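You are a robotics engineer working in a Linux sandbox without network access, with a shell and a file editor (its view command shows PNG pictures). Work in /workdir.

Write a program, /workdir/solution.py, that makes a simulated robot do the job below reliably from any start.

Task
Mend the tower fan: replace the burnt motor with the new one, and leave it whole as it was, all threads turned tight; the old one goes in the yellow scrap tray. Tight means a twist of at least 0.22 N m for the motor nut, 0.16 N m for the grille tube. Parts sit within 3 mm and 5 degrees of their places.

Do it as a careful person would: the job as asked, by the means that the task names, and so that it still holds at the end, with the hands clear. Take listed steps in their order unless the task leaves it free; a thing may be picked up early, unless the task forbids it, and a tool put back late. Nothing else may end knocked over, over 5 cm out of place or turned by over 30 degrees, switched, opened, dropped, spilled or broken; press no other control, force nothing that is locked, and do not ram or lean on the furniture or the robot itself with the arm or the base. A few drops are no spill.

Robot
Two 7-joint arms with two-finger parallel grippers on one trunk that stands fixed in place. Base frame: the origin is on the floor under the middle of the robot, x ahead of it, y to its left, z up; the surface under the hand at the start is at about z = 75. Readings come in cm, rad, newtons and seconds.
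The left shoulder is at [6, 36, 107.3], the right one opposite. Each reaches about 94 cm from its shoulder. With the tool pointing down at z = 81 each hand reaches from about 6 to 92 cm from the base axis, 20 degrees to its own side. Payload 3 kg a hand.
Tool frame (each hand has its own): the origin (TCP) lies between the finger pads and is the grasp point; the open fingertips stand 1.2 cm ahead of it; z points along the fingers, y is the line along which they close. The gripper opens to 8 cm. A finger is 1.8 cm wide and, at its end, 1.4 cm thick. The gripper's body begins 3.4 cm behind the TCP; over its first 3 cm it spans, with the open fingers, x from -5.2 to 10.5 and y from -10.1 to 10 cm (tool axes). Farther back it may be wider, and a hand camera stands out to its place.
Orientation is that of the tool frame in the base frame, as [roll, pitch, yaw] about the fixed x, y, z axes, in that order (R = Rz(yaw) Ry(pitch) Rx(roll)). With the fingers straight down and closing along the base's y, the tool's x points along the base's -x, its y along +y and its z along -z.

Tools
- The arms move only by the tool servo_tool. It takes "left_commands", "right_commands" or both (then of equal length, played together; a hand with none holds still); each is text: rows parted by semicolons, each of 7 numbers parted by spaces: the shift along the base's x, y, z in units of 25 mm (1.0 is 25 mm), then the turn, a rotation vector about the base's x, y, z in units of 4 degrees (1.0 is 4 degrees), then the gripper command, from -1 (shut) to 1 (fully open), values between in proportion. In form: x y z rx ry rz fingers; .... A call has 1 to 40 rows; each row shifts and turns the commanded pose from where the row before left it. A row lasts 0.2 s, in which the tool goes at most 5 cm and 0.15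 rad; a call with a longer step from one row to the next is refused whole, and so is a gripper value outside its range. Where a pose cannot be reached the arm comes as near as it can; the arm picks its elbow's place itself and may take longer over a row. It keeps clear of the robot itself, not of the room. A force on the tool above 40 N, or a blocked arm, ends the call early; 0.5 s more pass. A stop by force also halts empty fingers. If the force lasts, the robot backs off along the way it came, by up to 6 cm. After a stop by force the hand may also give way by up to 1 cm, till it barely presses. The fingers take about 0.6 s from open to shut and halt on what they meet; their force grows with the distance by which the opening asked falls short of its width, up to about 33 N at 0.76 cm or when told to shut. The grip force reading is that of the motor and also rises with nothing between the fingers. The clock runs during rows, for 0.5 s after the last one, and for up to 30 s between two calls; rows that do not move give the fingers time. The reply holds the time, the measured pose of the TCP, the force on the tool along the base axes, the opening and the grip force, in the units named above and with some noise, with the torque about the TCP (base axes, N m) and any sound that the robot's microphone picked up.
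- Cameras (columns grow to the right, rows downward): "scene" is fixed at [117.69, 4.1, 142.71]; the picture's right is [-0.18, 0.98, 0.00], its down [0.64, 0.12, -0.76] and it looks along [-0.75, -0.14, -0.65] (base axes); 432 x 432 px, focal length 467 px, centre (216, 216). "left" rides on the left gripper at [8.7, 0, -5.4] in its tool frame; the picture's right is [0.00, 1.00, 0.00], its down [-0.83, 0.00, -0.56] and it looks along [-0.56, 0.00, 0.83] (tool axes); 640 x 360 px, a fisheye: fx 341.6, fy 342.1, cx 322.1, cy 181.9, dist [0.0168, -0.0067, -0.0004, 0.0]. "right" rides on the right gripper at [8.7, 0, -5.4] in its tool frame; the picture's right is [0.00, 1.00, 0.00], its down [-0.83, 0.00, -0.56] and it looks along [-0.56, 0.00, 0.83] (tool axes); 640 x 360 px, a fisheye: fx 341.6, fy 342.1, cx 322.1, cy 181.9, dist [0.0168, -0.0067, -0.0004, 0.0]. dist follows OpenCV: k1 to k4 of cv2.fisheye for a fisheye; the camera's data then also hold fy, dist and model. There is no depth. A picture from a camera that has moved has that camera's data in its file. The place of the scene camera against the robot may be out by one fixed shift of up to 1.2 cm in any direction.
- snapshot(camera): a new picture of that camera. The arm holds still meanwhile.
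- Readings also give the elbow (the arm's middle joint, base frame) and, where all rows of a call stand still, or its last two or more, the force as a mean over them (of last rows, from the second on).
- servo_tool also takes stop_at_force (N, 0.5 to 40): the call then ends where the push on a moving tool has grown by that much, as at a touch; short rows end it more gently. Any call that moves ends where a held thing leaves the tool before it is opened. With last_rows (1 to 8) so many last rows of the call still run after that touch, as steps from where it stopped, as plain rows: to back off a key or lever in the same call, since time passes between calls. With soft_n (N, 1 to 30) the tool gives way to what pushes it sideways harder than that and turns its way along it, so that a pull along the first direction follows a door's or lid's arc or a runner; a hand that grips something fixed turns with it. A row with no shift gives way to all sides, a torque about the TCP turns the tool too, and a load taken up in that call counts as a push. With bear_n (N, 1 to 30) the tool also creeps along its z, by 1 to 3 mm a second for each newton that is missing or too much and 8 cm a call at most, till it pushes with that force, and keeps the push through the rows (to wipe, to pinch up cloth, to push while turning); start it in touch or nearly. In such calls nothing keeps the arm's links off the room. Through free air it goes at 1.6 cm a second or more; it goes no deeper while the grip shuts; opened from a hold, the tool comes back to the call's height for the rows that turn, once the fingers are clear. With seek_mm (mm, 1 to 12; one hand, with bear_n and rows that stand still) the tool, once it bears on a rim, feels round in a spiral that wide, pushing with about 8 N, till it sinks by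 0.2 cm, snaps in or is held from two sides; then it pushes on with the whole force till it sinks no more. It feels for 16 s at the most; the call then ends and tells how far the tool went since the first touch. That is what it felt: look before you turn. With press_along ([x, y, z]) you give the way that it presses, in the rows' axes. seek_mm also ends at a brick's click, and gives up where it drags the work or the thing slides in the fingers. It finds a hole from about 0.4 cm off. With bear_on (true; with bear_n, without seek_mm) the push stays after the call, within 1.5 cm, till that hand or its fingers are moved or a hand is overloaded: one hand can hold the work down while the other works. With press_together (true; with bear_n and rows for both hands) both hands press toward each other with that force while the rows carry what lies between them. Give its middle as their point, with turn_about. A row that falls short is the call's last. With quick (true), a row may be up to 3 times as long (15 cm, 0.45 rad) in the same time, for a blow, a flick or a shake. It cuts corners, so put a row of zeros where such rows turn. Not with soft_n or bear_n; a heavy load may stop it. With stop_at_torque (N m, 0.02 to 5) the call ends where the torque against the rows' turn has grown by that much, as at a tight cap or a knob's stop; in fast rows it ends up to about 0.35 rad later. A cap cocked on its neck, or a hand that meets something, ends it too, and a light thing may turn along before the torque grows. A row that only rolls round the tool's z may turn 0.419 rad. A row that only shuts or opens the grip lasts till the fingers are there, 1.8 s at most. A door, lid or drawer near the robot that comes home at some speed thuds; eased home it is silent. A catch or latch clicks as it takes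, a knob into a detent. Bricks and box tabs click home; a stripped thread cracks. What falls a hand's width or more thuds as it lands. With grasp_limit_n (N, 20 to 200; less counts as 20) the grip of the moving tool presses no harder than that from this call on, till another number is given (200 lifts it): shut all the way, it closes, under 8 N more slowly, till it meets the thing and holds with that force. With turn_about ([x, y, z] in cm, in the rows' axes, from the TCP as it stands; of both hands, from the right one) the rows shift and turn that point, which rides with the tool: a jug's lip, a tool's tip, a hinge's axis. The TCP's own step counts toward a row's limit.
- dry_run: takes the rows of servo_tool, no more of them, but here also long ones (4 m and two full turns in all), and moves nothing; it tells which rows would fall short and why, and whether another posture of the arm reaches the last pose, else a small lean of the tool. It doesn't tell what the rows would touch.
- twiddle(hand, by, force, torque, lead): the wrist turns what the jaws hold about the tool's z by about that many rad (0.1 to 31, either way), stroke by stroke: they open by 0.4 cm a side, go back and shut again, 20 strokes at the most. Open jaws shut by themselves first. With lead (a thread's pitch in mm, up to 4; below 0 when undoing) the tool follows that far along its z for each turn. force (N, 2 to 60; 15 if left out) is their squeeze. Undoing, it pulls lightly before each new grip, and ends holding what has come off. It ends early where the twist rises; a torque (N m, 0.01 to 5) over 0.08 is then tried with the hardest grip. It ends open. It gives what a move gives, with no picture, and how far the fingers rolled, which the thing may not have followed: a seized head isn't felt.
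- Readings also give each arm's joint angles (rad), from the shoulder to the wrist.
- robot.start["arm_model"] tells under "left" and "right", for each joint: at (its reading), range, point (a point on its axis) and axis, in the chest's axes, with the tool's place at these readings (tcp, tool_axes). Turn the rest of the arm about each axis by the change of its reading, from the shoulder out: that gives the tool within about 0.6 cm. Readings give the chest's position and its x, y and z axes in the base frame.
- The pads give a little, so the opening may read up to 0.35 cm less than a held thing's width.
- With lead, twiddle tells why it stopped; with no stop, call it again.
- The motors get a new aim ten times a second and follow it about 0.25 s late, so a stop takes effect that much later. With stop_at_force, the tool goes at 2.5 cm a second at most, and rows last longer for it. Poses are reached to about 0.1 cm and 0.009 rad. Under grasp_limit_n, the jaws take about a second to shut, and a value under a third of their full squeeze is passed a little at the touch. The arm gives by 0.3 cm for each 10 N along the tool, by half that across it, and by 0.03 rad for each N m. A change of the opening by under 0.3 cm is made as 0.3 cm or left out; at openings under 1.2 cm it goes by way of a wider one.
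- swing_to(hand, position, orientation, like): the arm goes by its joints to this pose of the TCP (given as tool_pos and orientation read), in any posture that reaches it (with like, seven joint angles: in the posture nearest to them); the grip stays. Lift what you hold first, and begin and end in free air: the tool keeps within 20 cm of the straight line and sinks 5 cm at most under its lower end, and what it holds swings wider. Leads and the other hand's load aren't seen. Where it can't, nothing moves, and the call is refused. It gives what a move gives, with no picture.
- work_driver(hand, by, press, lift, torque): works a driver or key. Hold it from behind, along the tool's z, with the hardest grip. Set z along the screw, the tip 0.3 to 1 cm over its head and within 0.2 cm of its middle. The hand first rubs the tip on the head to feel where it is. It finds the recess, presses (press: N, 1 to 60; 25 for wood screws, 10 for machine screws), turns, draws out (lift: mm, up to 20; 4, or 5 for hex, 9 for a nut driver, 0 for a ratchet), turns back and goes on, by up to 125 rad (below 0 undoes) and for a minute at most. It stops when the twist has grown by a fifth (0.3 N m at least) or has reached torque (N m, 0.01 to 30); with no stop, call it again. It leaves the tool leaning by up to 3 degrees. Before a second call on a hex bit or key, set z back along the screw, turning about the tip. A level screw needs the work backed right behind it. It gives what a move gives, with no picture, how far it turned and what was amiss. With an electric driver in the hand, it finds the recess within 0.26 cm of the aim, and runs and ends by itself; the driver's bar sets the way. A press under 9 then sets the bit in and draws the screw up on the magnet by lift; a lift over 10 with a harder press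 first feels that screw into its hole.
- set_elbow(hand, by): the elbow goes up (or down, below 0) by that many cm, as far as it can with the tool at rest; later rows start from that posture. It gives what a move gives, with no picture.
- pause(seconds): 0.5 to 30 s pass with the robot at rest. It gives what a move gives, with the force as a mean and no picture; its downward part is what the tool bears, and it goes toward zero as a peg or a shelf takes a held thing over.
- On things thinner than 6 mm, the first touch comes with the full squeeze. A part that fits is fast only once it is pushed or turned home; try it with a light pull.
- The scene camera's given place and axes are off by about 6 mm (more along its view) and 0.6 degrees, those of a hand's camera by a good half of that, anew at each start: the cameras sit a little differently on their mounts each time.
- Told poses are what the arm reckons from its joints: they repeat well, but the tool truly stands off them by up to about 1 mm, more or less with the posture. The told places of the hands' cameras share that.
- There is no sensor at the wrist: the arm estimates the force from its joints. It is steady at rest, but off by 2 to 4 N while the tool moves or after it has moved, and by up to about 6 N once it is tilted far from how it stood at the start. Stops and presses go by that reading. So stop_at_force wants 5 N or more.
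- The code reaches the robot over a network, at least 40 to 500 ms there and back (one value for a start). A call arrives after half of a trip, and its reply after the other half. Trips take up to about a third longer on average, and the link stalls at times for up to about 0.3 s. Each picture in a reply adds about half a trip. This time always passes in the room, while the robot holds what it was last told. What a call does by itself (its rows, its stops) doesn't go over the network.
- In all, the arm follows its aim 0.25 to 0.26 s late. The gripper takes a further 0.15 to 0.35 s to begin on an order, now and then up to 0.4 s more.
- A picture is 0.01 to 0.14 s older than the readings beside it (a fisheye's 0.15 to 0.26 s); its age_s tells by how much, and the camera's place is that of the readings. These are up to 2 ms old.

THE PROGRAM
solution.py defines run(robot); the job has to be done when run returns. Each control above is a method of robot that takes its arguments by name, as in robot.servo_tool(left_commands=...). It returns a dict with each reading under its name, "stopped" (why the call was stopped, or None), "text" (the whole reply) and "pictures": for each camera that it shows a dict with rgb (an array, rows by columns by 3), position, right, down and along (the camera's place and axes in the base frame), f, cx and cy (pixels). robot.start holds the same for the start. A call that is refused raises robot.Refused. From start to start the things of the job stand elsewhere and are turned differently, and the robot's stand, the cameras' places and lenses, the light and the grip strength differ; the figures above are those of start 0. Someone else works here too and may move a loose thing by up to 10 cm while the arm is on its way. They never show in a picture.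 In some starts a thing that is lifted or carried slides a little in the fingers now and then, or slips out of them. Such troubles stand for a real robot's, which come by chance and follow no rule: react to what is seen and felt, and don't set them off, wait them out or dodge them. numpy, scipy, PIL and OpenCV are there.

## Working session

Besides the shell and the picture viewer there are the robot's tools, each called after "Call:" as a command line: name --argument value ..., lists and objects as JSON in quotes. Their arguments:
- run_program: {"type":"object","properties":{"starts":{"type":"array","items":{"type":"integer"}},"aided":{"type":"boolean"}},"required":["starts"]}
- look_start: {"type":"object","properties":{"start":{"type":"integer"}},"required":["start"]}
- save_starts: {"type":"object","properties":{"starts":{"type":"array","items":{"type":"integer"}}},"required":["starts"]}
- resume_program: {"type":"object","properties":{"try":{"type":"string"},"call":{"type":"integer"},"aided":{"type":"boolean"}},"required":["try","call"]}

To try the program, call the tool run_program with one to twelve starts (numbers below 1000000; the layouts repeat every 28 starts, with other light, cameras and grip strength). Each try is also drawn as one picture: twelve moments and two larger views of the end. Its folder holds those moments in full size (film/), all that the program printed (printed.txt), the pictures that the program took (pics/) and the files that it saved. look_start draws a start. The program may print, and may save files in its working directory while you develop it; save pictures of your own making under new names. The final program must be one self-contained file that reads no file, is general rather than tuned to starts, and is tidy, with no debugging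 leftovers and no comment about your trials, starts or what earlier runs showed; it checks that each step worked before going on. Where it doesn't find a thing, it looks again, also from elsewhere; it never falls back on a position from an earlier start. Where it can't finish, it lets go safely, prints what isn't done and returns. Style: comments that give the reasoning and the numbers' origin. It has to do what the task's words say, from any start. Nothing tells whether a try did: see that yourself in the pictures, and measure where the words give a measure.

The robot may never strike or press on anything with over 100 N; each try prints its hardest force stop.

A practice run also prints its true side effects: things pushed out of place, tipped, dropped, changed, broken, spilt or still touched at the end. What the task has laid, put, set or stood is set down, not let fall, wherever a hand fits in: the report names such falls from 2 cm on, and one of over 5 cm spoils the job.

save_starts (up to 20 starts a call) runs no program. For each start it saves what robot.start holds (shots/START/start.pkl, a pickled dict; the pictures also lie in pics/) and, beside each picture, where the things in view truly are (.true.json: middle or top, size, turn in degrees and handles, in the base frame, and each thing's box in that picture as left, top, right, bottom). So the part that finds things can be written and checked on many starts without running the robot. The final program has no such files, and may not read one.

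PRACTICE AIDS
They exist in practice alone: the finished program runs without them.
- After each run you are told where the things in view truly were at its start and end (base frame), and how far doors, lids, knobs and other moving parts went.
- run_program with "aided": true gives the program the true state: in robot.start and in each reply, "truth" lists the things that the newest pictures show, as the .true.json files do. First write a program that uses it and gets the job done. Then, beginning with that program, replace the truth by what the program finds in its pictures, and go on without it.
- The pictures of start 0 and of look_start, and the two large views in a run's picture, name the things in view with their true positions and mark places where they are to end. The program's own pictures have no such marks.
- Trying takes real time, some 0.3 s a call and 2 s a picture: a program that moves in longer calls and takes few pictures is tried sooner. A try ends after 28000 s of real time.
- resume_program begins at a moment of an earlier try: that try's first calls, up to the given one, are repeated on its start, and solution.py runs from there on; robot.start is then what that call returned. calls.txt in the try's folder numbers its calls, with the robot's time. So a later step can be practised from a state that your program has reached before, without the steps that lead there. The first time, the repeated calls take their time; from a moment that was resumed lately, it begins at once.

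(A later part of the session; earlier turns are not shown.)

```bash
cd /workdir; ls; wc -l src/*.py; cat build.sh; cat src/00_head.py src/10_parts.py
```

```text
build.sh
dev
inj.sh
lib0.py
mk.sh
mont.py
ov.py
pics
probe.sh
runs
shots
solution.py
src
start0
v
   73 src/00_head.py
  151 src/10_parts.py
   95 src/20_view.py
  197 src/25_fit.py
  167 src/30_arm.py
  214 src/40_room.py
  206 src/50_look.py
  657 src/60_job.py
 1760 total
#!/bin/bash
# build.sh [dev]
cd /workdir; cat src/*.py > solution.py; [ "$1" = dev ] && cat dev/wrap.py >> solution.py; python3 -m py_compile solution.py; python3 -m pyflakes solution.py 2>/dev/null; rm -rf __pycache__; wc -l solution.py
"""Mend the tower fan.

From the bottom up the fan is: base, motor, sleeve, motor nut (threaded), blower drum and grille
tube (threaded).  The bearing plate and the top cap stay on the tube.  One hand takes the parts
off and stands them on the table, swaps the motors and builds the fan up again.  The base is
loose, so the hand presses it on the table while it turns a thread.

Everything is found with the hand cameras and looked at again just before it is touched, after
it is lifted and after it is let go.  Lengths are in cm, angles in degrees, forces in N.
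"""
import re
from contextlib import suppress
from dataclasses import dataclass, field, replace
from functools import cached_property
from itertools import product

import cv2
import numpy as np
from scipy.spatial.transform import Rotation

TABLE = 75.0                                # height of the table top, from the robot's description
UP = np.array([0.0, 0.0, 1.0])


class Unfinished(Exception):
    """The job cannot be taken any further."""


class Mishap(Exception):
    """A step went otherwise than planned; it is begun again from a new look."""


class Cramped(Mishap):
    def __init__(self, part):
        super().__init__(f"the hand has no room at the {part.name}")
        self.part = part


def unit(v):
    v = np.asarray(v, float)
    return v / np.linalg.norm(v, axis=-1, keepdims=True)


def apart(a, b):
    """The level distance between points."""
    return np.linalg.norm(np.asarray(a)[..., :2] - np.asarray(b)[..., :2], axis=-1)


def frame_about(axis):
    """A rotation whose third column is the given axis."""
    x = unit(np.cross([0, 1, 0] if abs(axis[1]) < 0.9 else [1, 0, 0], axis))
    return np.column_stack([x, np.cross(axis, x), axis])


def ring_points(radius, height, angles):
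    return np.stack(np.broadcast_arrays(radius * np.cos(angles), radius * np.sin(angles), height), -1)


def circle(count):
    return np.linspace(0, 2 * np.pi, count, endpoint=False)


def grid(*axes):
    return np.stack(np.meshgrid(*axes, indexing="ij"), -1).reshape(-1, len(axes)).astype(float)


def disc_points(centre, radius, step):
    """A level grid of points round a centre."""
    offsets = step * np.arange(-int(radius / step), int(radius / step) + 1)
    points = grid(offsets, offsets, [0])
    return centre + points[np.linalg.norm(points, axis=1) <= radius]


# ---------------------------------------------------------------- the parts

@dataclass(eq=False)
class Part:
    """A turned part.  Heights count along its axis from its underside."""
    name: str
    bodies: list                                    # convex pieces with a clear outline: (radius, height) rings
    cores: list = field(default_factory=list)       # pieces without one: (radius, from, to)
    wall_marks: list = field(default_factory=list)  # rings where the side shows an edge
    end_marks: list = field(default_factory=list)   # rings where an upper face or the underside does
    bands: list = field(default_factory=list)       # colours of the side: (colour, radius, from, to)
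    lids: list = field(default_factory=list)        # colours of upper faces: (colour, radius, height)
    unclear: tuple = (0, 0)                         # heights between which its outline is of no use
    grip: float = 0.0                               # height of the TCP on the part for carrying it
    turning_grip: float = 0.0                       # and for turning it
    width: float = 0.0                              # what the gripper reads when it holds the part
    seat: float = 0.0                               # height of its underside in the fan, over the table
    pitch: float = 0.0                              # of its thread
    turns: float = 0.0                              # from where the thread takes to its seat
    twist: float = 0.0                              # N m that make it tight, as the task gives them

    @cached_property
    def cylinders(self):
        return [(max(r for r, _ in body), body[0][1], body[-1][1]) for body in self.bodies] + self.cores

    @property
    def radius(self):
        return max(radius for radius, _, _ in self.cylinders)

    @property
    def height(self):
        return max(top for _, _, top in self.cylinders)

    @property
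    def body_height(self):
        """Its height without a shaft or a pin."""
        return self.bodies[0][-1][1]

    @property
    def slide_room(self):
        """How far it can slide before its body leaves the fingertips, which stand 1.2 cm ahead of the TCP."""
        return self.body_height - self.grip + 1.3

    def half_height(self, upward):
        """Half of its upright size when its axis has this upward share: 1 standing, 0 lying."""
        return self.height / 2 * abs(upward) + self.radius * np.sqrt(max(1 - upward ** 2, 0))

    def foot_over(self, spot, axis):
        """Its foot when it rests with this axis and its middle is over this spot on the ground."""
        return spot + self.half_height(axis[2]) * UP - self.height / 2 * axis

    def lowest(self, pose):
        """The point under its middle at the height of its lowest point."""
        return pose.at(self.height / 2) - self.half_height(pose.axis[2]) * UP

    @cached_property
    def patches(self):
        """Sample points of each coloured face: colour, points and outward normals."""
        found = []
        for colour, radius, low, high in self.bands:
            points = np.vstack([ring_points(radius, z, circle(12)) for z in (low, high)])
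            found.append((colour, points, unit(points * [1, 1, 0])))
        for colour, radius, height in self.lids:
            found.append((colour, ring_points(radius, height, circle(12)), np.tile(UP, (12, 1))))
        return found


# The profiles are measured on pictures of the parts, to about 0.05 cm.
BASE = Part("base", [[(5.19, 0.6), (5.18, 2.0), (4.95, 2.4)]], cores=[(3.3, 2.4, 3.2), (1.75, 2.4, 4.0)],
            end_marks=[(2.9, 3.21)], bands=[("cream", 5.2, 1.0, 1.8)], lids=[("cream", 4.6, 2.6)])
CAN, BAND, SHAFT = [(1.21, 0.0), (1.21, 2.93)], [(1.21, 1.6), (1.21, 2.55)], [(0.37, 3.5), (0.37, 4.7)]
# The new motor's can mirrors the table and shows no outline below its green band.
NEW_MOTOR = Part("new motor", [CAN, SHAFT], wall_marks=BAND, end_marks=[(1.21, 2.93)], unclear=(-1, 1.55),
                 bands=[("green", 1.2, 1.85, 2.3), ("brass", 0.37, 3.9, 4.4)], lids=[("steel", 0.9, 2.93)],
                 grip=2.9, width=2.37, seat=2.6)
OLD_MOTOR = Part("burnt motor", [CAN, SHAFT], wall_marks=BAND,
                 bands=[("soot", 1.2, 0.3, 1.2), ("red", 1.2, 1.85, 2.3)], lids=[("burnt", 0.9, 2.93)],
                 grip=2.9, width=2.37, seat=2.6)
SLEEVE = Part("motor sleeve", [[(1.65, 0.0), (1.65, 1.56)]], end_marks=[(1.65, 1.56), (0.46, 1.56), (1.25, 0.0)],
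              bands=[("orange", 1.65, 0.3, 1.2)], lids=[("orange", 1.35, 1.56)], grip=1.65, width=3.26, seat=4.3)
NUT = Part("motor nut", [[(2.21, 0.0), (2.21, 3.17)]], end_marks=[(2.21, 3.17), (0.45, 3.17), (1.77, 0.0)],
           bands=[("grey", 2.2, 0.5, 2.6)], lids=[("grey", 1.8, 3.17)],
           grip=2.5, turning_grip=2.5, width=4.37, seat=3.0, pitch=0.2, turns=3.05, twist=0.22)
DRUM = Part("blower drum", [[(2.03, 0.0), (2.03, 8.6)]], cores=[(0.3, 8.6, 10.3)],
            wall_marks=[(2.03, 1.3), (2.03, 4.67), (2.03, 5.0)], end_marks=[(2.03, 8.6)],
            bands=[("blue", 2.0, 0.6, 3.5), ("blue", 2.0, 5.5, 8.0)], lids=[("pale blue", 1.6, 8.6)],
            grip=7.6, width=4.0, seat=6.4)
# The cap spins on the tube at 0.1 to 0.2 N m, and the pads get past its rim only when the palm lies on it.
# So the turning grip aims 0.5 cm deeper than that and ends at the touch.  The tube is carried by its cap.
TUBE = Part("grille tube", [[(2.81, 0.0), (2.87, 12.33), (2.87, 15.05), (2.65, 15.3)]], wall_marks=[(2.87, 12.33)],
            bands=[("cream", 2.8, 0.9, 2.0), ("cream", 2.8, 11.7, 12.0), ("dark", 2.87, 12.8, 14.6)],
            lids=[("dark", 2.2, 15.3)], unclear=(3.0, 11.4),
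            grip=13.8, turning_grip=11.35, width=5.66, seat=2.6, pitch=0.3, turns=2, twist=0.16)

# Colours as logarithms of red/green, blue/green and brightness, each less the table's value: that
# takes out the light and the camera's cast.  Middle and spread are measured on pictures.
COLOURS = {
    "table": ((0.02, -0.01, 0.0), (0.055, 0.04, 1.5)),
    "floor": ((0.06, -0.27, 0.0), (0.05, 0.04, 1.5)),
    "cream": ((0.27, -0.245, 0.3), (0.055, 0.05, 0.9)),
    "dark": ((0.19, -0.10, -0.6), (0.08, 0.055, 0.55)),
    "grey": ((0.165, -0.165, -0.1), (0.06, 0.05, 0.9)),
    "steel": ((0.22, -0.17, 0.3), (0.08, 0.08, 0.7)),
    "blue": ((-0.42, 0.42, -0.9), (0.3, 0.18, 1.4)),
    "pale blue": ((-0.12, 0.27, -0.35), (0.15, 0.11, 0.9)),
    "green": ((-0.7, -0.6, -0.75), (0.45, 0.3, 1.2)),
    "brass": ((0.38, -1.10, -0.6), (0.17, 0.55, 1.0)),
    "burnt": ((0.56, -0.65, -1.2), (0.15, 0.55, 0.65)),
    "soot": ((0.6, -1.05, -1.55), (0.35, 1.0, 0.6)),
    "red": ((1.0, -0.95, -1.1), (0.32, 0.95, 0.7)),
    "orange": ((0.8, -0.85, -0.3), (0.18, 0.5, 1.0)),
    "yellow": ((0.52, -1.6, -0.3), (0.12, 0.62, 1.1)),
}

TRAY_HALF = np.array([7.5, 5.5])            # the tray's half length and half width
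TRAY_HEIGHT, TRAY_WALL, TRAY_FLOOR = 3.5, 0.6, 0.4


@dataclass
class Pose:
    """Where a part is: the middle of its underside, and its axis."""
    foot: np.ndarray
    axis: np.ndarray = field(default_factory=UP.copy)

    @cached_property
    def frame(self):
        return frame_about(self.axis)

    @property
    def fallen(self):
        return self.axis[2] < 0.7

    @property
    def heading(self):
        return np.degrees(np.arctan2(self.axis[1], self.axis[0]))

    def at(self, height):
        return self.foot + height * self.axis

    def place(self, local):
        return self.foot + local @ self.frame.T

    def local(self, points):
        return (points - self.foot) @ self.frame

    def nudged(self, change, axes, pivot):
        """The pose after a shift (change[:3]) and a turn about the pivot (change[3:]) along these axes."""
        spin = Rotation.from_rotvec(axes @ change[3:], degrees=True).as_matrix()
        return Pose(pivot + spin @ (self.foot - pivot) + axes @ change[:3], spin @ self.axis)
```

```bash
cd /workdir; cat src/20_view.py src/25_fit.py
```

```text
# ---------------------------------------------------------------- pictures

# The hand camera's place and axes (right, down, along) in the tool frame, as its pictures tell them.
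CAMERA_POS = np.array([8.66, 0, -5.41])
CAMERA_AXES = np.array([[0, 1, 0], [-0.8268, 0, -0.5625], [-0.5625, 0, 0.8268]])
# A finger's corners in the tool frame; y counts outward from the pad's face.
FINGER = np.array([(x, y, z) for x in (-0.9, 0, 0.9) for y, z in
                   [(0, 1.2), (1.4, 1.2), (0, -1.0), (1.55, -0.6), (2.5, -2.0), (1.6, -3.4), (3.4, -3.4)]])


def finger_points(opening, side, swell=0.0):
    points = FINGER + swell * np.sign(FINGER - [0, 1, -0.8])
    return (points + [0, opening / 2, 0]) * [1, side, 1]


def log_colours(rgb):
    logs = np.log(cv2.GaussianBlur(rgb.astype(np.float32), (0, 0), 1.0) + 3)
    return np.stack([logs[..., 0] - logs[..., 1], logs[..., 2] - logs[..., 1], logs.mean(-1)], -1)


def table_colour(rgb):
    """The colour of the table in a picture from high up, where it is the one large blue thing."""
    colours = log_colours(rgb)
    blueness = colours[..., 1] - colours[..., 0]
    return np.median(colours[blueness > np.percentile(blueness, 85) - 0.15], axis=0)


class View:
    """A hand camera's picture, with the place of the camera and of the tool that carries it."""

    def __init__(self, pic, opening, white, mount_error):
        self.pic = pic
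        self.height, self.width = pic["rgb"].shape[:2]
        self.told_axes = Rotation.from_matrix([pic["right"], pic["down"], pic["along"]]).as_matrix()
        self.tool_rot = self.told_axes.T @ CAMERA_AXES
        self.tool_pos = pic["position"] - self.tool_rot @ CAMERA_POS
        self.remount(mount_error)
        self.colours = log_colours(pic["rgb"]) - white
        self.likenesses = {}
        # Edges are measured on the square root of the brightness, so that dark parts count too.
        self.smooth = cv2.GaussianBlur(np.sqrt(pic["rgb"].astype(np.float32) + 4), (0, 0), 0.8)
        self.usable = np.zeros((self.height, self.width), np.uint8)
        self.usable[3:-3, 3:-3] = 1
        for side in (-1, 1):
            corners = self.project(self.tool_pos + finger_points(opening, side, 0.2) @ self.tool_rot.T)
            cv2.fillConvexPoly(self.usable, cv2.convexHull(corners.round().astype(np.int32)), 0)

    def remount(self, error):
        """Allow for a camera that sits off its told place by a shift and a turn (tool axes)."""
        self.eye = self.pic["position"] + self.tool_rot @ error[:3]
        self.axes = self.told_axes @ Rotation.from_rotvec(self.tool_rot @ error[3:], degrees=True).as_matrix().T

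    def project(self, points):
        """Pixels of points in the base frame (OpenCV's fisheye model)."""
        c = (points - self.eye) @ self.axes.T
        rho = np.hypot(c[..., 0], c[..., 1]) + 1e-9
        theta = np.minimum(np.arctan2(rho, c[..., 2]), 1.5)
        t2, k = theta * theta, self.pic["dist"]
        scale = theta * (1 + t2 * (k[0] + t2 * (k[1] + t2 * (k[2] + t2 * k[3])))) / rho
        return np.stack([self.pic["cx"] + self.pic["f"] * scale * c[..., 0],
                         self.pic["cy"] + self.pic["fy"] * scale * c[..., 1]], -1)

    def sample(self, colour, points):
        """How like the colour the picture is at these points (0 to 1), and whether it shows them."""
        if colour not in self.likenesses:
            middle, spread = np.float32(COLOURS[colour])
            self.likenesses[colour] = 1 / (1 + ((((self.colours - middle) / spread) ** 2).sum(-1) / 2.5) ** 3)
        rows, columns = self.indices(points)
        return self.likenesses[colour][rows, columns], self.usable[rows, columns] > 0

    def shows(self, points):
        return self.usable[self.indices(points)] > 0

    def indices(self, points):
        """Rows and columns of points; what is out of the picture lands on its unusable border."""
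        pixels = self.project(points) + 0.5
        return (np.clip(pixels[..., 1], 0, self.height - 1).astype(int),
                np.clip(pixels[..., 0], 0, self.width - 1).astype(int))

    def find_edges(self, pixels, normals, reach):
        """The clearest edge within reach pixels along each normal: its offset and strength."""
        steps = np.arange(-reach - 1, reach + 1.01, 0.5)
        at = (pixels[:, None] + steps[:, None] * normals[:, None]).astype(np.float32)
        along = np.float32(normals[:, None, ::-1] * [1, -1])
        colours = sum(cv2.remap(self.smooth, at + k * along, None, cv2.INTER_CUBIC,
                                borderMode=cv2.BORDER_REPLICATE) for k in (-1, 0, 1)) / 3
        slope = np.linalg.norm(colours[:, 2:] - colours[:, :-2], axis=2)
        before, mid, after, steps = slope[:, :-2], slope[:, 1:-1], slope[:, 2:], steps[2:-2]
        peaks = np.where((mid >= before) & (mid >= after), mid, 0)
        best = np.argmax(peaks * np.exp(-0.5 * (steps / reach) ** 2), axis=1)
        b, m, a, strength = (x[np.arange(len(best)), best] for x in (before, mid, after, peaks))
        fraction = np.clip((a - b) / np.maximum(2 * (2 * m - a - b), 1e-6), -0.5, 0.5)
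        return steps[best] + 0.5 * fraction, strength


# ---------------------------------------------------------------- parts in pictures

def hidden_by(cylinders, points, eye, margin):
    """Which points the eye cannot see for the cylinders (all in the part's own axes)."""
    way = eye - points
    a = (way[..., :2] ** 2).sum(-1) + 1e-9
    b = (way[..., :2] * points[..., :2]).sum(-1)
    rise = np.where(np.abs(way[..., 2]) < 1e-9, 1e-9, way[..., 2])
    hidden = np.zeros(a.shape, bool)
    for radius, low, high in cylinders:
        square = b * b - a * ((points[..., :2] ** 2).sum(-1) - (radius + margin) ** 2)
        root = np.sqrt(np.maximum(square, 0))
        t0, t1 = (low - margin - points[..., 2]) / rise, (high + margin - points[..., 2]) / rise
        enter = np.maximum(np.maximum((-b - root) / a, np.minimum(t0, t1)), 0)
        leave = np.minimum(np.minimum((-b + root) / a, np.maximum(t0, t1)), 1)
        hidden |= (square > 0) & (enter < leave)
    return hidden


def in_sight(view, points, others):
    """Which points are in the picture and not behind one of the other parts."""
    seen = view.shows(points)
    for part, pose in others.items():
        seen &= ~hidden_by(part.cylinders, pose.local(points), pose.local(view.eye), 0.1)
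    return seen


def outline(rings, eye, spacing):
    """Points along a convex body's outline as the eye sees it, and the outline's direction there."""
    points = np.vstack([ring_points(r, z, circle(96)) for r, z in rings])
    seen = (points - eye) @ frame_about(unit(unit(points - eye).mean(0)))
    flat = seen[:, :2] / np.maximum(seen[:, 2:], 0.1)
    order = cv2.convexHull(flat.astype(np.float32), returnPoints=False).ravel()
    order = np.append(order, order[0])
    run = np.append(0, np.cumsum(np.linalg.norm(np.diff(flat[order], axis=0), axis=1)))
    stops = np.arange(0, run[-1], spacing)
    here, ahead = (np.column_stack([np.interp(s, run, c) for c in points[order].T])
                   for s in (stops, (stops + 0.2 * spacing) % run[-1]))
    return here, unit(ahead - here + 1e-9)


def visible_edges(view, part, pose, others):
    """The part's edges that the picture should show: points and directions in its own axes."""
    eye, cylinders = pose.local(view.eye), part.cylinders
    spacing = 4 / view.pic["f"]                     # one point every four pixels
    pieces = []
    for i, rings in enumerate(part.bodies):
        points, ways = outline(rings, eye, spacing)
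        rest = [c for c in cylinders[:i] + cylinders[i + 1:] if c[2] > cylinders[i][1]]
        pieces.append((points, ways, ~hidden_by(rest, points, eye, 0.08)))
    for mark in part.wall_marks + part.end_marks:
        angles = circle(int(2 * np.pi * mark[0] / (spacing * np.linalg.norm(eye - [0, 0, mark[1]]))) + 6)
        points = ring_points(*mark, angles)
        facing = ring_points(1, 0, angles) if mark in part.wall_marks else UP if mark[1] else -UP
        seen = ((unit(eye - points) * facing).sum(1) > 0.2) & ~hidden_by(cylinders, points + 0.12 * facing, eye, 0)
        pieces.append((points, ring_points(1, 0, angles + np.pi / 2), seen))
    points, ways, seen = (np.concatenate(p) for p in zip(*pieces))
    seen &= (points[:, 2] <= part.unclear[0]) | (points[:, 2] >= part.unclear[1])
    seen &= in_sight(view, pose.place(points), others)
    return points[seen], ways[seen]


class EdgeMatch:
    """The edges of a part at some pose, each paired with the clearest edge near it in the picture."""

    def __init__(self, view, part, pose, others, reach):
        self.points, ways = visible_edges(view, part, pose, others)
        world = pose.place(self.points)
        pixels = view.project(world)
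        along = unit(view.project(pose.place(self.points + 0.02 * ways)) - pixels + 1e-9)
        self.normals = along[:, ::-1] * [1, -1]
        offsets, strength = view.find_edges(pixels, self.normals, reach) if len(pixels) else np.zeros((2, 0))
        self.targets = pixels + offsets[:, None] * self.normals
        self.weights = np.clip((strength - 0.1) / 0.4, 0, 1)     # grain stays under 0.1, outlines pass 0.5
        # Blades, ribs and lobes keep a true edge up to 0.07 cm off the turned profile.
        near = np.abs(offsets) < np.maximum(1.3, 0.07 * view.pic["f"] / np.linalg.norm(world - view.eye, axis=1))
        self.support = (self.weights * near).sum() / max(len(pixels), 20)

    def errors(self, view, pose):
        return self.weights * ((view.project(pose.place(self.points)) - self.targets) * self.normals).sum(1)


def fit_edges(scene, slack, reach):
    """The numbers x for which the parts of scene(x) lie best on the pictures' edges.

    scene(x) lists (view, part, pose, others); slack tells how far each number is likely to be from 0.
    """
    slack = np.asarray(slack, float)
    moves = np.diag(slack)[slack > 0]
    amounts = np.zeros(len(moves))
    for span in (reach, 0.7 * reach, 0.4 * reach, 3, 2):
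        span = max(round(span), 2)
        matches = [EdgeMatch(*item, span) for item in scene(amounts @ moves)]

        def errors(a):
            return np.concatenate([m.errors(item[0], item[2]) for m, item in zip(matches, scene(a @ moves))])

        now = errors(amounts)
        slopes = np.column_stack([(errors(amounts + step) - now) / 1e-3 for step in 1e-3 * np.eye(len(moves))])
        change = np.zeros(len(moves))
        for _ in range(6):
            # Far misses count less.  Neighbouring points err alike, so each counts as 2 px unsure.
            weights = 0.25 / (1 + ((now + slopes @ change) / max(0.7, span / 4)) ** 2)
            change = np.linalg.solve(slopes.T @ (slopes * weights[:, None]) + np.eye(len(moves)),
                                     -slopes.T @ (weights * now) - amounts)
        amounts += change
    return amounts @ moves


def colour_score(view, part, feet, axis, others, ground=None):
    """How well the picture's colours agree with the part standing at each of these feet (0 to 1)."""
    frame = frame_about(axis)
    eyes = ((view.eye - feet) @ frame)[:, None]
    total = weight = 0
    for colour, points, normals in part.patches:
        world = feet[:, None] + points @ frame.T
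        seen = ((unit(eyes - points) * normals).sum(-1) > 0.2) & in_sight(view, world, others)
        seen &= ~hidden_by(part.cylinders, points + 0.25 * normals, eyes, 0)
        count = seen.sum(1)
        share = np.minimum(count / 3, 1)
        total = total + share * (view.sample(colour, world)[0] * seen).sum(1) / np.maximum(count, 1)
        weight = weight + share
    score = total / np.maximum(weight, 0.5 * len(part.patches))
    if ground is None:
        return score
    # The ground must show all round the part: that tells it from the drawings on the leaflet.
    # A lying part hides more of it from a near camera.
    out = 0.6 + part.radius * (1 + 0.4 * np.hypot(*axis[:2]))
    world = feet[:, None] + np.vstack([ring_points(out, z, circle(12)) for z in (0, part.height)]) @ frame.T
    world[..., 2] = feet[:, None, 2] + part.lowest(Pose(np.zeros(3), axis))[2]
    local = (world - feet[:, None]) @ frame
    seen = in_sight(view, world, others) & ~hidden_by(part.cylinders, local, eyes, 0.2)
    around = (view.sample(ground, world)[0] * seen).sum(1) / np.maximum(seen.sum(1), 6)
    return score * np.minimum(around / 0.7, 1)


@dataclass
class Sighting:
    pose: Pose
    edges: float                                    # the share of its edges that the picture shows
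    colours: float

    @property
    def score(self):
        return self.edges * self.colours

    @property
    def sure(self):
        return self.edges > 0.5 and self.colours > 0.4 and self.score > 0.33


def measure(view, part, guess, others, slack, axes=np.eye(3), pivot=None, miss=0.5):
    """Fit the part's edges, from a guess that misses by up to so many cm.  The slack is as for Pose.nudged."""
    pivot = guess.foot if pivot is None else pivot
    reach = np.clip(miss * view.pic["f"] / np.linalg.norm(view.eye - guess.at(part.height / 2)), 4, 16)
    change = fit_edges(lambda x: [(view, part, guess.nudged(x, axes, pivot), others)], slack, reach)
    pose = guess.nudged(change, axes, pivot)
    return Sighting(pose, EdgeMatch(view, part, pose, others, 2).support,
                    colour_score(view, part, pose.foot[None], pose.axis, others)[0])


def best_sighting(sightings):
    """The best of the sure sightings, or None."""
    return max((s for s in sightings if s and s.sure), key=lambda s: s.score, default=None)


STANDING, LYING = [UP], list(ring_points(1, 0, circle(24)))


def search(view, part, centre, radius, others, ground="table", axes=STANDING):
    """Look for the part within the radius of the centre: on the centre's height, with one of these axes."""
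    step = min(part.radius / 2.5, 1.0)
    spots = disc_points(centre, radius, step)
    if axes is LYING:
        # So many axes take long, so they are only tried where one of the part's colours shows.
        middles = spots[:, None] + disc_points(part.radius * UP, 0.3, 0.3)
        likeness = np.max([np.multiply(*view.sample(colour, middles)) for colour, *_ in part.bands], axis=(0, 2))
        spots = spots[likeness > 0.3]
    else:
        spots = spots[view.shows(spots) | view.shows(spots + part.height * UP)]

    def rate(places, axis):
        return colour_score(view, part, part.foot_over(places, axis), axis, others, ground)

    scores, sightings = np.array([rate(spots, axis) for axis in axes]), []
    slack = (0.7, 0.7, 0, 0, 0, 10 * (axes is LYING))
    while len(sightings) < 2 + len(axes) and scores.max(initial=0) > 0.25:
        which, where = np.unravel_index(np.argmax(scores), scores.shape)
        axis, near = axes[which], disc_points(spots[where], 2.5 * step, step / 3)
        fine = rate(near, axis)
        guess = Pose(part.foot_over(near[fine >= 0.93 * fine.max()].mean(0), axis), axis)
        sightings.append(measure(view, part, guess, others, slack, pivot=guess.at(part.height / 2)))
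        scores[which, apart(spots, spots[where]) < part.radius + 1] = 0
        scores[scores < 0.7 * fine.max()] = 0
    return best_sighting(sightings)
```

```bash
cd /workdir; cat src/30_arm.py src/40_room.py
```

```text
# ---------------------------------------------------------------- the arms

DOWN = np.diag([-1.0, 1.0, -1.0])           # the tool's axes with the fingers straight down
# From the arm model: the wrist joint lies this far back from the TCP and this far off the tool's
# axis.  It gets 71.9 cm from the shoulder at the most, and is kept just short of that.
WRIST_BACK, WRIST_OFF, STRETCH = 20.7, 8.8, 71.2
# The last joint turns 164 degrees either way from a middle that lies 45 degrees to one side.
ROLL_MIDDLE, ROLL_SPAN = {"left": -45, "right": 45}, 140
GIVE = 0.065                                # a press takes the aim so many cm under the tool for each N (measured)
ROW_SHIFT, ROW_TURN = 2.5, 4.0              # the units of servo_tool's rows


@dataclass
class Tool:
    """A pose of the tool.  Its closing direction stays level; a lean over 0 raises the camera's side."""
    pos: np.ndarray
    yaw: float
    lean: float = 0.0

    @cached_property
    def rot(self):
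        yaw, lean = Rotation.from_rotvec([[0, 0, self.yaw], [0, self.lean, 0]], degrees=True).as_matrix()
        return yaw @ DOWN @ lean

    def at_height(self, z):
        return Tool(np.append(self.pos[:2], z), self.yaw, self.lean)

    def raised(self, dz):
        return self.at_height(self.pos[2] + dz)

    def toward(self, other, share):
        return Tool(*(a + share * (b - a) for a, b in
                      [(self.pos, other.pos), (self.yaw, other.yaw), (self.lean, other.lean)]))


def tool_for(hold, foot, yaw):
    """The tool pose at which a part, held at this pose in the tool frame, stands upright on this foot."""
    lean = np.degrees(np.arctan2(hold.axis[0], -hold.axis[2]))
    return Tool(foot - Tool(foot, yaw, lean).rot @ hold.foot, yaw, lean)


def stood_back(tool):
    """A hand that leans its camera down looks farther out; from this pose it sees what is under the tool."""
    return replace(tool, pos=tool.pos - 0.5 * min(tool.lean, 0) * unit(tool.rot[:, 0] * [1, 1, 0]))


class Arm:
    """One arm with its gripper and its camera."""

    def __init__(self, robot, side):
        self.robot, self.side, self.reply = robot, side, robot.start
        self.shoulder = robot.start["chest position"] + np.array(robot.start["arm_model"][side]["point"][0])
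        self.asked_opening = min(self.opening, 8.0)
        self.white = table_colour(robot.start["pictures"][side]["rgb"])
        self.mount_error, self.calibrated = np.zeros(6), False
        self.sag = 0.0                              # how far a press has left its aim under the tool
        self.sounds = []                            # a pop is the cap coming off, a snap is its going home

    def reading(self, name):
        return np.array(self.reply[f"{self.side}_{name}"], float)

    @property
    def pos(self):
        return self.reading("tool_pos")

    @property
    def rot(self):
        return Rotation.from_euler("xyz", self.reading("orientation")).as_matrix()

    @property
    def opening(self):
        return float(self.reading("grip_width"))

    @property
    def tool(self):
        rot = self.rot
        return self.unwound(Tool(self.pos, *np.degrees(np.arctan2([-rot[0, 1], rot[2, 0]], [rot[1, 1], -rot[2, 2]]))))

    def outward(self, pos):
        return unit((pos - self.shoulder) * [1, 1, 0])

    def heading(self, pos):
        way = self.outward(pos)
        return np.degrees(np.arctan2(way[1], way[0]))

    def middle_yaw(self, pos):
        return self.heading(pos) + ROLL_MIDDLE[self.side]

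    def unwound(self, tool):
        """The same pose, with its yaw counted the way the wrist gets there."""
        middle = self.middle_yaw(tool.pos)
        return Tool(tool.pos, middle + (tool.yaw - middle + 180) % 360 - 180, tool.lean)

    def wrist(self, tool):
        along, outward = tool.rot[:, 2], self.outward(tool.pos)
        return tool.pos - WRIST_BACK * along - WRIST_OFF * unit(outward - (outward @ along) * along)

    def spare_reach(self, tool):
        return STRETCH - np.linalg.norm(self.wrist(tool) - self.shoulder)

    def drawn_in(self, tool):
        """The pose, brought nearer to the shoulder if it is out of reach."""
        while self.spare_reach(tool) < 0:
            tool = replace(tool, pos=tool.pos + (self.spare_reach(tool) - 0.02) * self.outward(tool.pos))
        return tool

    def between(self, start, end, share):
        """A pose on the way from start to end.  The way bends in where a turning, leaning hand would not reach."""
        return end if share > 0.9999 else self.drawn_in(start.toward(end, share))

    def view(self, reply):
        return View(reply["pictures"][self.side], self.opening, self.white, self.mount_error)

    def play(self, steps, rests, **options):
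        """Run rows of a shift and a rotation vector each; tells whether something stopped them."""
        if steps and self.sag and "bear_n" not in options:
            steps, self.sag = [np.append(self.sag * UP, np.zeros(3))] + steps, 0.0
        rows = [np.append(step[:3] / ROW_SHIFT, step[3:] / ROW_TURN) for step in steps] + [np.zeros(6)] * rests
        texts = [" ".join(f"{v:.5f}" for v in [*row, self.asked_opening / 4 - 1]) for row in rows]
        for first in range(0, len(texts), 40):
            self.reply = self.robot.servo_tool(**{f"{self.side}_commands": ";".join(texts[first:first + 40])}, **options)
            if "bear_n" in options:
                self.sag = GIVE * options["bear_n"]
            self.sounds += re.findall(r"\b(?:pop|snap)\b", self.reply["text"])
            if self.reply["stopped"]:
                if "left the tool" in self.reply["stopped"]:
                    raise Mishap("it slipped out of the fingers")
                return True
        return False

    def go(self, *stops, step=3.5):
        """Through free air from pose to pose, easing in and out of each."""
        here, rot, steps = self.tool, self.rot, []
        for stop in map(self.unwound, stops):
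            swing = np.hypot(stop.yaw - here.yaw, stop.lean - here.lean)
            count = int(max(np.linalg.norm(stop.pos - here.pos) / step, swing / 7.5) * 1.3) + 1
            pace = np.minimum(1, 0.4 * np.minimum(np.arange(count) + 1, count - np.arange(count)))
            pos = here.pos
            for share in np.cumsum(pace) / pace.sum():
                tool = self.between(here, stop, share)
                turn = Rotation.from_matrix(tool.rot @ rot.T).as_rotvec(degrees=True)
                pieces = int(max(np.linalg.norm(tool.pos - pos) / 4.5, np.linalg.norm(turn) / 8.2)) + 1
                steps += [np.append(tool.pos - pos, turn) / pieces] * pieces
                pos, rot = tool.pos, tool.rot
            here = stop
        if self.play(steps, 2):
            raise Mishap("the arm was stopped: " + self.reply["stopped"])
        if np.linalg.norm(self.pos - here.pos) > 1:
            raise Mishap("the arm fell short of its goal")

    def shift(self, by, step=0.5, **options):
        count = int(np.linalg.norm(by) / step) + 1
        return self.play([np.append(by, [0, 0, 0]) / count] * count, 1, **options)

    def lower_to(self, z, step=0.5, force=8):
        """Go straight down; tells whether the tool met something."""
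        return self.shift((z - self.pos[2]) * UP, step, stop_at_force=force)

    def spin(self, angle, step, rests=0, **options):
        count = int(abs(angle) / step) + 1
        return self.play([np.append([0, 0, 0], angle * UP) / count] * count, rests, **options)

    def set_opening(self, opening):
        self.asked_opening = min(opening, 8.0)
        self.play([], 1)


# ---------------------------------------------------------------- the room

def hand_body():
    """Balls (centre in the tool frame, radius) that fill the hand behind its fingers.

    The spans are those of the robot's description; the camera and the box across from it are narrow.
    Their outer corners stand back, as measured by lowering the leaning hand on the table.
    """
    points = np.vstack([grid(np.linspace(-2.6, 2.6, 5), np.linspace(-10.1, 10.1, 17), [-3.4, -6, -9]),
                        grid([-5.2, -3.9], np.linspace(-3, 3, 5), [-3.4, -6.5, -10]),
                        grid(np.linspace(3.9, 10.5, 6), np.linspace(-2, 2, 4), [-3.4, -8])])
    points[:, 2] = np.minimum(points[:, 2], np.minimum(4.4 - points[:, 0], 0.9 + points[:, 0]))
    return np.vstack([np.column_stack([points, np.zeros(len(points))]), grid([0], [0], [-12, -16, -20], [5.5])])


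HAND_BODY = hand_body()
PLAY, LEAST_PLAY = 1.8, 0.8                 # the fingers open this much wider than the part; less where cramped
MAP_CORNER, MAP_SIZE = np.array([10, -80]), (120, 161)      # 1 cm cells over all that the arms reach


def arm_balls(arm, tool, opening):
    """Centres and radii of the balls that fill the fingers, the hand and the wrist."""
    fingers = np.vstack([finger_points(opening, side) for side in (-1, 1)])
    centres = tool.pos + np.vstack([fingers, HAND_BODY[:, :3]]) @ tool.rot.T
    forearm = arm.wrist(tool) + np.outer([0, 8, 16], unit(0.4 * UP - arm.outward(tool.pos)))
    return np.vstack([centres, forearm]), np.concatenate([np.zeros(len(fingers)), HAND_BODY[:, 3], [7, 6, 6]])


def box_distance(beyond):
    """Signed distance to a box, from how far a point lies beyond its faces on each axis."""
    return np.linalg.norm(np.maximum(beyond, 0), axis=-1) + np.minimum(beyond.max(-1), 0)


def part_distance(part, pose, points):
    local = pose.local(points)
    out, z = np.hypot(local[:, 0], local[:, 1]), local[:, 2]
    # Pins count as 1 cm in radius, lest they pass between the points that stand for the hand.
    return np.min([box_distance(np.column_stack([out - max(radius, 1.0), np.maximum(low - z, z - high)]))
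                   for radius, low, high in part.cylinders], axis=0)


@dataclass
class Tray:
    centre: np.ndarray                              # on the table
    axes: np.ndarray                                # columns: long way, short way, up

    def place(self, local):
        return self.centre + local @ self.axes.T

    def beyond_rim(self, points):
        return box_distance(np.abs((points - self.centre) @ self.axes)[..., :2] - TRAY_HALF)

    def wall_distance(self, points):
        """Distance to its walls, which count as thicker than they are for the same reason as pins."""
        aside = np.abs(self.beyond_rim(points) + TRAY_WALL / 2) - TRAY_WALL
        return box_distance(np.column_stack([aside, points[:, 2] - TABLE - TRAY_HEIGHT]))

    def is_gone(self, view, others):
        """Whether the picture shows a good part of the place of its rim, and the rim is not there."""
        rim = grid(np.linspace(-1, 1, 9), np.linspace(-1, 1, 7))
        rim = rim[np.abs(rim).max(1) == 1] * (TRAY_HALF - 0.7)
        rim = self.place(np.column_stack([rim, np.full(len(rim), TRAY_HEIGHT - 0.3)]))
        seen = in_sight(view, rim, others)
        return seen.sum() > 10 and view.sample("yellow", rim)[0][seen].mean() < 0.75


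def search_tray(view):
    """The tray, if the picture shows enough of it: its footprint is yellow at its foot and at its rim."""
    step = 0.5
    cells = grid(*(c + np.arange(0, n, step) for c, n in zip(MAP_CORNER, MAP_SIZE)), [TABLE])
    yellow = np.ones(len(cells), bool)
    for height in (0.3, TRAY_HEIGHT):
        likeness, shown = view.sample("yellow", cells + height * UP)
        yellow &= shown & (likeness > 0.4)
    mask = yellow.reshape(int(MAP_SIZE[0] / step), -1).astype(np.uint8)
    mask = cv2.morphologyEx(cv2.morphologyEx(mask, cv2.MORPH_OPEN, np.ones((2, 2))), cv2.MORPH_DILATE, np.ones((9, 9)))
    labels = cv2.connectedComponents(mask)[1].ravel()
    yellow &= labels > 0
    if yellow.sum() * step ** 2 < 60:               # about a third of its footprint
        return None
    yellow &= labels == np.bincount(labels[yellow]).argmax()
    centre, size, angle = cv2.minAreaRect(cells[yellow, :2].astype(np.float32))
    if np.abs(np.sort(size)[::-1] - 2 * TRAY_HALF).max() > 1.5:
        return None
    angle += 90 * (size[0] < size[1])
    return Tray(np.append(centre, TABLE), Rotation.from_euler("z", angle, degrees=True).as_matrix())


class Room:
    """What is known of the table and of the things on it."""

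    def __init__(self):
        self.loose = {}                             # the poses of the parts that stand by themselves
        self.stack = [OLD_MOTOR, SLEEVE, NUT, DRUM, TUBE]       # the parts on the base, from the bottom up
        self.tray = None
        self.cells = grid(*(c + np.arange(n) for c, n in zip(MAP_CORNER, MAP_SIZE)), [TABLE])
        self.table = np.zeros(len(self.cells), bool)            # where the table top has been seen
        self.air = self.table.copy()                            # where it or the floor has: no wall, no leaflet
        self.margins, self.barred = {}, []

    def pose(self, part):
        return Pose(self.loose[BASE].foot + part.seat * UP) if part in self.stack else self.loose[part]

    def place_of(self, part):
        if part in self.stack:
            return "fan"
        return "tray" if self.tray and self.tray.beyond_rim(self.loose[part].foot) < 0 else "table"

    def remove(self, part):
        self.loose.pop(part, None)
        self.stack = [other for other in self.stack if other is not part]

    def put(self, part, pose=None):
        """Note that the part is at this pose, or else on top of the fan."""
        self.remove(part)
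        if pose is None:
            self.stack.append(part)
        else:
            self.loose[part] = pose

    def fits_on_top(self, part):
        """Whether the part is the one that belongs on top of what is on the base now."""
        order = {OLD_MOTOR: 0, NEW_MOTOR: 0, SLEEVE: 1, NUT: 2, DRUM: 3, TUBE: 4}
        return BASE in self.loose and order.get(part) == sum(other is not part for other in self.stack)

    def top(self, *without):
        """The height of the fan's highest point."""
        return TABLE + max([BASE.height] + [p.seat + p.height for p in self.stack if p not in without])

    def bar(self, spot):
        """Note that something unknown is at this spot."""
        self.barred.append(spot)

    def things(self, *without):
        parts = list(self.loose) + (self.stack if BASE in self.loose and BASE not in without else [])
        return {part: self.pose(part) for part in parts if part not in without}

    def shape(self, part):
        """The base counts with all that is on it."""
        if part is not BASE:
            return part
        extra = [(radius, p.seat + low, p.seat + high) for p in self.stack for radius, low, high in p.cylinders]
        return replace(BASE, cores=BASE.cores + extra)

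    def take_in(self, view):
        """Extend the map by a picture; the place under a known thing is table too."""
        near = apart(self.cells, view.eye) < 2.0 * (view.eye[2] - TABLE)
        for colour, layer in (("table", self.table), ("floor", self.air)):
            likeness, shown = view.sample(colour, self.cells)
            layer |= near & shown & (likeness > 0.7)
        for part, pose in self.loose.items():
            self.table |= apart(self.cells, pose.foot) < part.radius + 2
        if self.tray:
            self.table |= self.tray.beyond_rim(self.cells) < 2
        self.air |= self.table
        self.margins = {}

    def margin(self, layer, points):
        """How far the points lie inside the "table" or the "air" part of the map; below 0 outside."""
        if layer not in self.margins:
            mask = cv2.medianBlur(getattr(self, layer).reshape(MAP_SIZE).astype(np.uint8), 5)
            mask = cv2.morphologyEx(mask, cv2.MORPH_CLOSE, np.ones((5, 5)))
            inside, outside = (cv2.distanceTransform(m, cv2.DIST_L2, 5) for m in (mask, 1 - mask))
            self.margins[layer] = inside - outside
        index = np.clip(np.round(points[..., :2] - MAP_CORNER).astype(int), 0, np.subtract(MAP_SIZE, 1))
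        return self.margins[layer][index[..., 0], index[..., 1]]

    def gaps(self, centres, radii, *without):
        """The least distance of these balls from each thing."""
        distances = [part_distance(part, pose, centres) for part, pose in self.things(*without).items()]
        distances += [self.tray.wall_distance(centres)] if self.tray else []
        return np.array([(d - radii).min() for d in distances] + [np.inf])

    def elbow_room(self, points):
        """How far the points keep from the leaflet and the walls.  The leaflet leans back, so height helps."""
        return (self.margin("air", points) + 0.2 * (points[:, 2] - TABLE)).min()

    def crowding(self, arm, tool, part, width=None):
        """How cramped the hand is round the part: 0 in the open, infinite if it is out of reach or hits."""
        if arm.spare_reach(tool) < 0 or abs(arm.unwound(tool).yaw - arm.middle_yaw(tool.pos)) > ROLL_SPAN:
            return np.inf
        centres, radii = arm_balls(arm, tool, (width or part.width) + LEAST_PLAY)
        gaps = self.gaps(centres, radii, part)
        if gaps.min() < 0 or (centres[:, 2] - radii).min() < TABLE:
            return np.inf
        return (np.maximum(2.8 - np.append(gaps, self.elbow_room(centres[radii == 0])), 0) ** 2).sum()

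    def opening_for(self, arm, tool, part, width=None):
        """The opening for fingers that stand round the part: as wide as its neighbours allow."""
        width = width or part.width
        gap = self.gaps(*arm_balls(arm, tool, width + PLAY), part).min()
        return width + np.clip(PLAY + 2 * (gap - 0.3), LEAST_PLAY, PLAY)

    def spots(self, part, start, size):
        """Costs and places for a part that needs this radius: best are those out of the way and near the start."""
        cells = self.cells[(self.cells[:, :2] % 2 == 0).all(1)]
        cells = cells[self.margin("table", cells) > size + 2]
        shortfalls = [0.7 * (8 - self.margin("table", cells)), 0.7 * (12 - self.margin("air", cells))]
        free = np.ones(len(cells), bool)
        for other, pose in self.loose.items():
            if other is not part:
                gap = part_distance(other, pose, cells + 1.5 * UP) - size
                # The hand's body passes over low things, but needs room beside tall ones.
                shortfalls.append((9 if max(part.height, other.height) > 6 else 5) - gap)
                free &= gap > 2
        gap = self.tray.beyond_rim(cells) - size
        shortfalls.append((7 if part.height > 6 else 5) - gap)
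        free &= gap > 2
        for spot in self.barred:
            free &= apart(cells, spot) > size + 6
        costs = (np.maximum(shortfalls, 0) ** 2).sum(0) + 0.1 * apart(cells, start)
        return sorted(zip(costs[free], cells[free]), key=lambda option: option[0])
```

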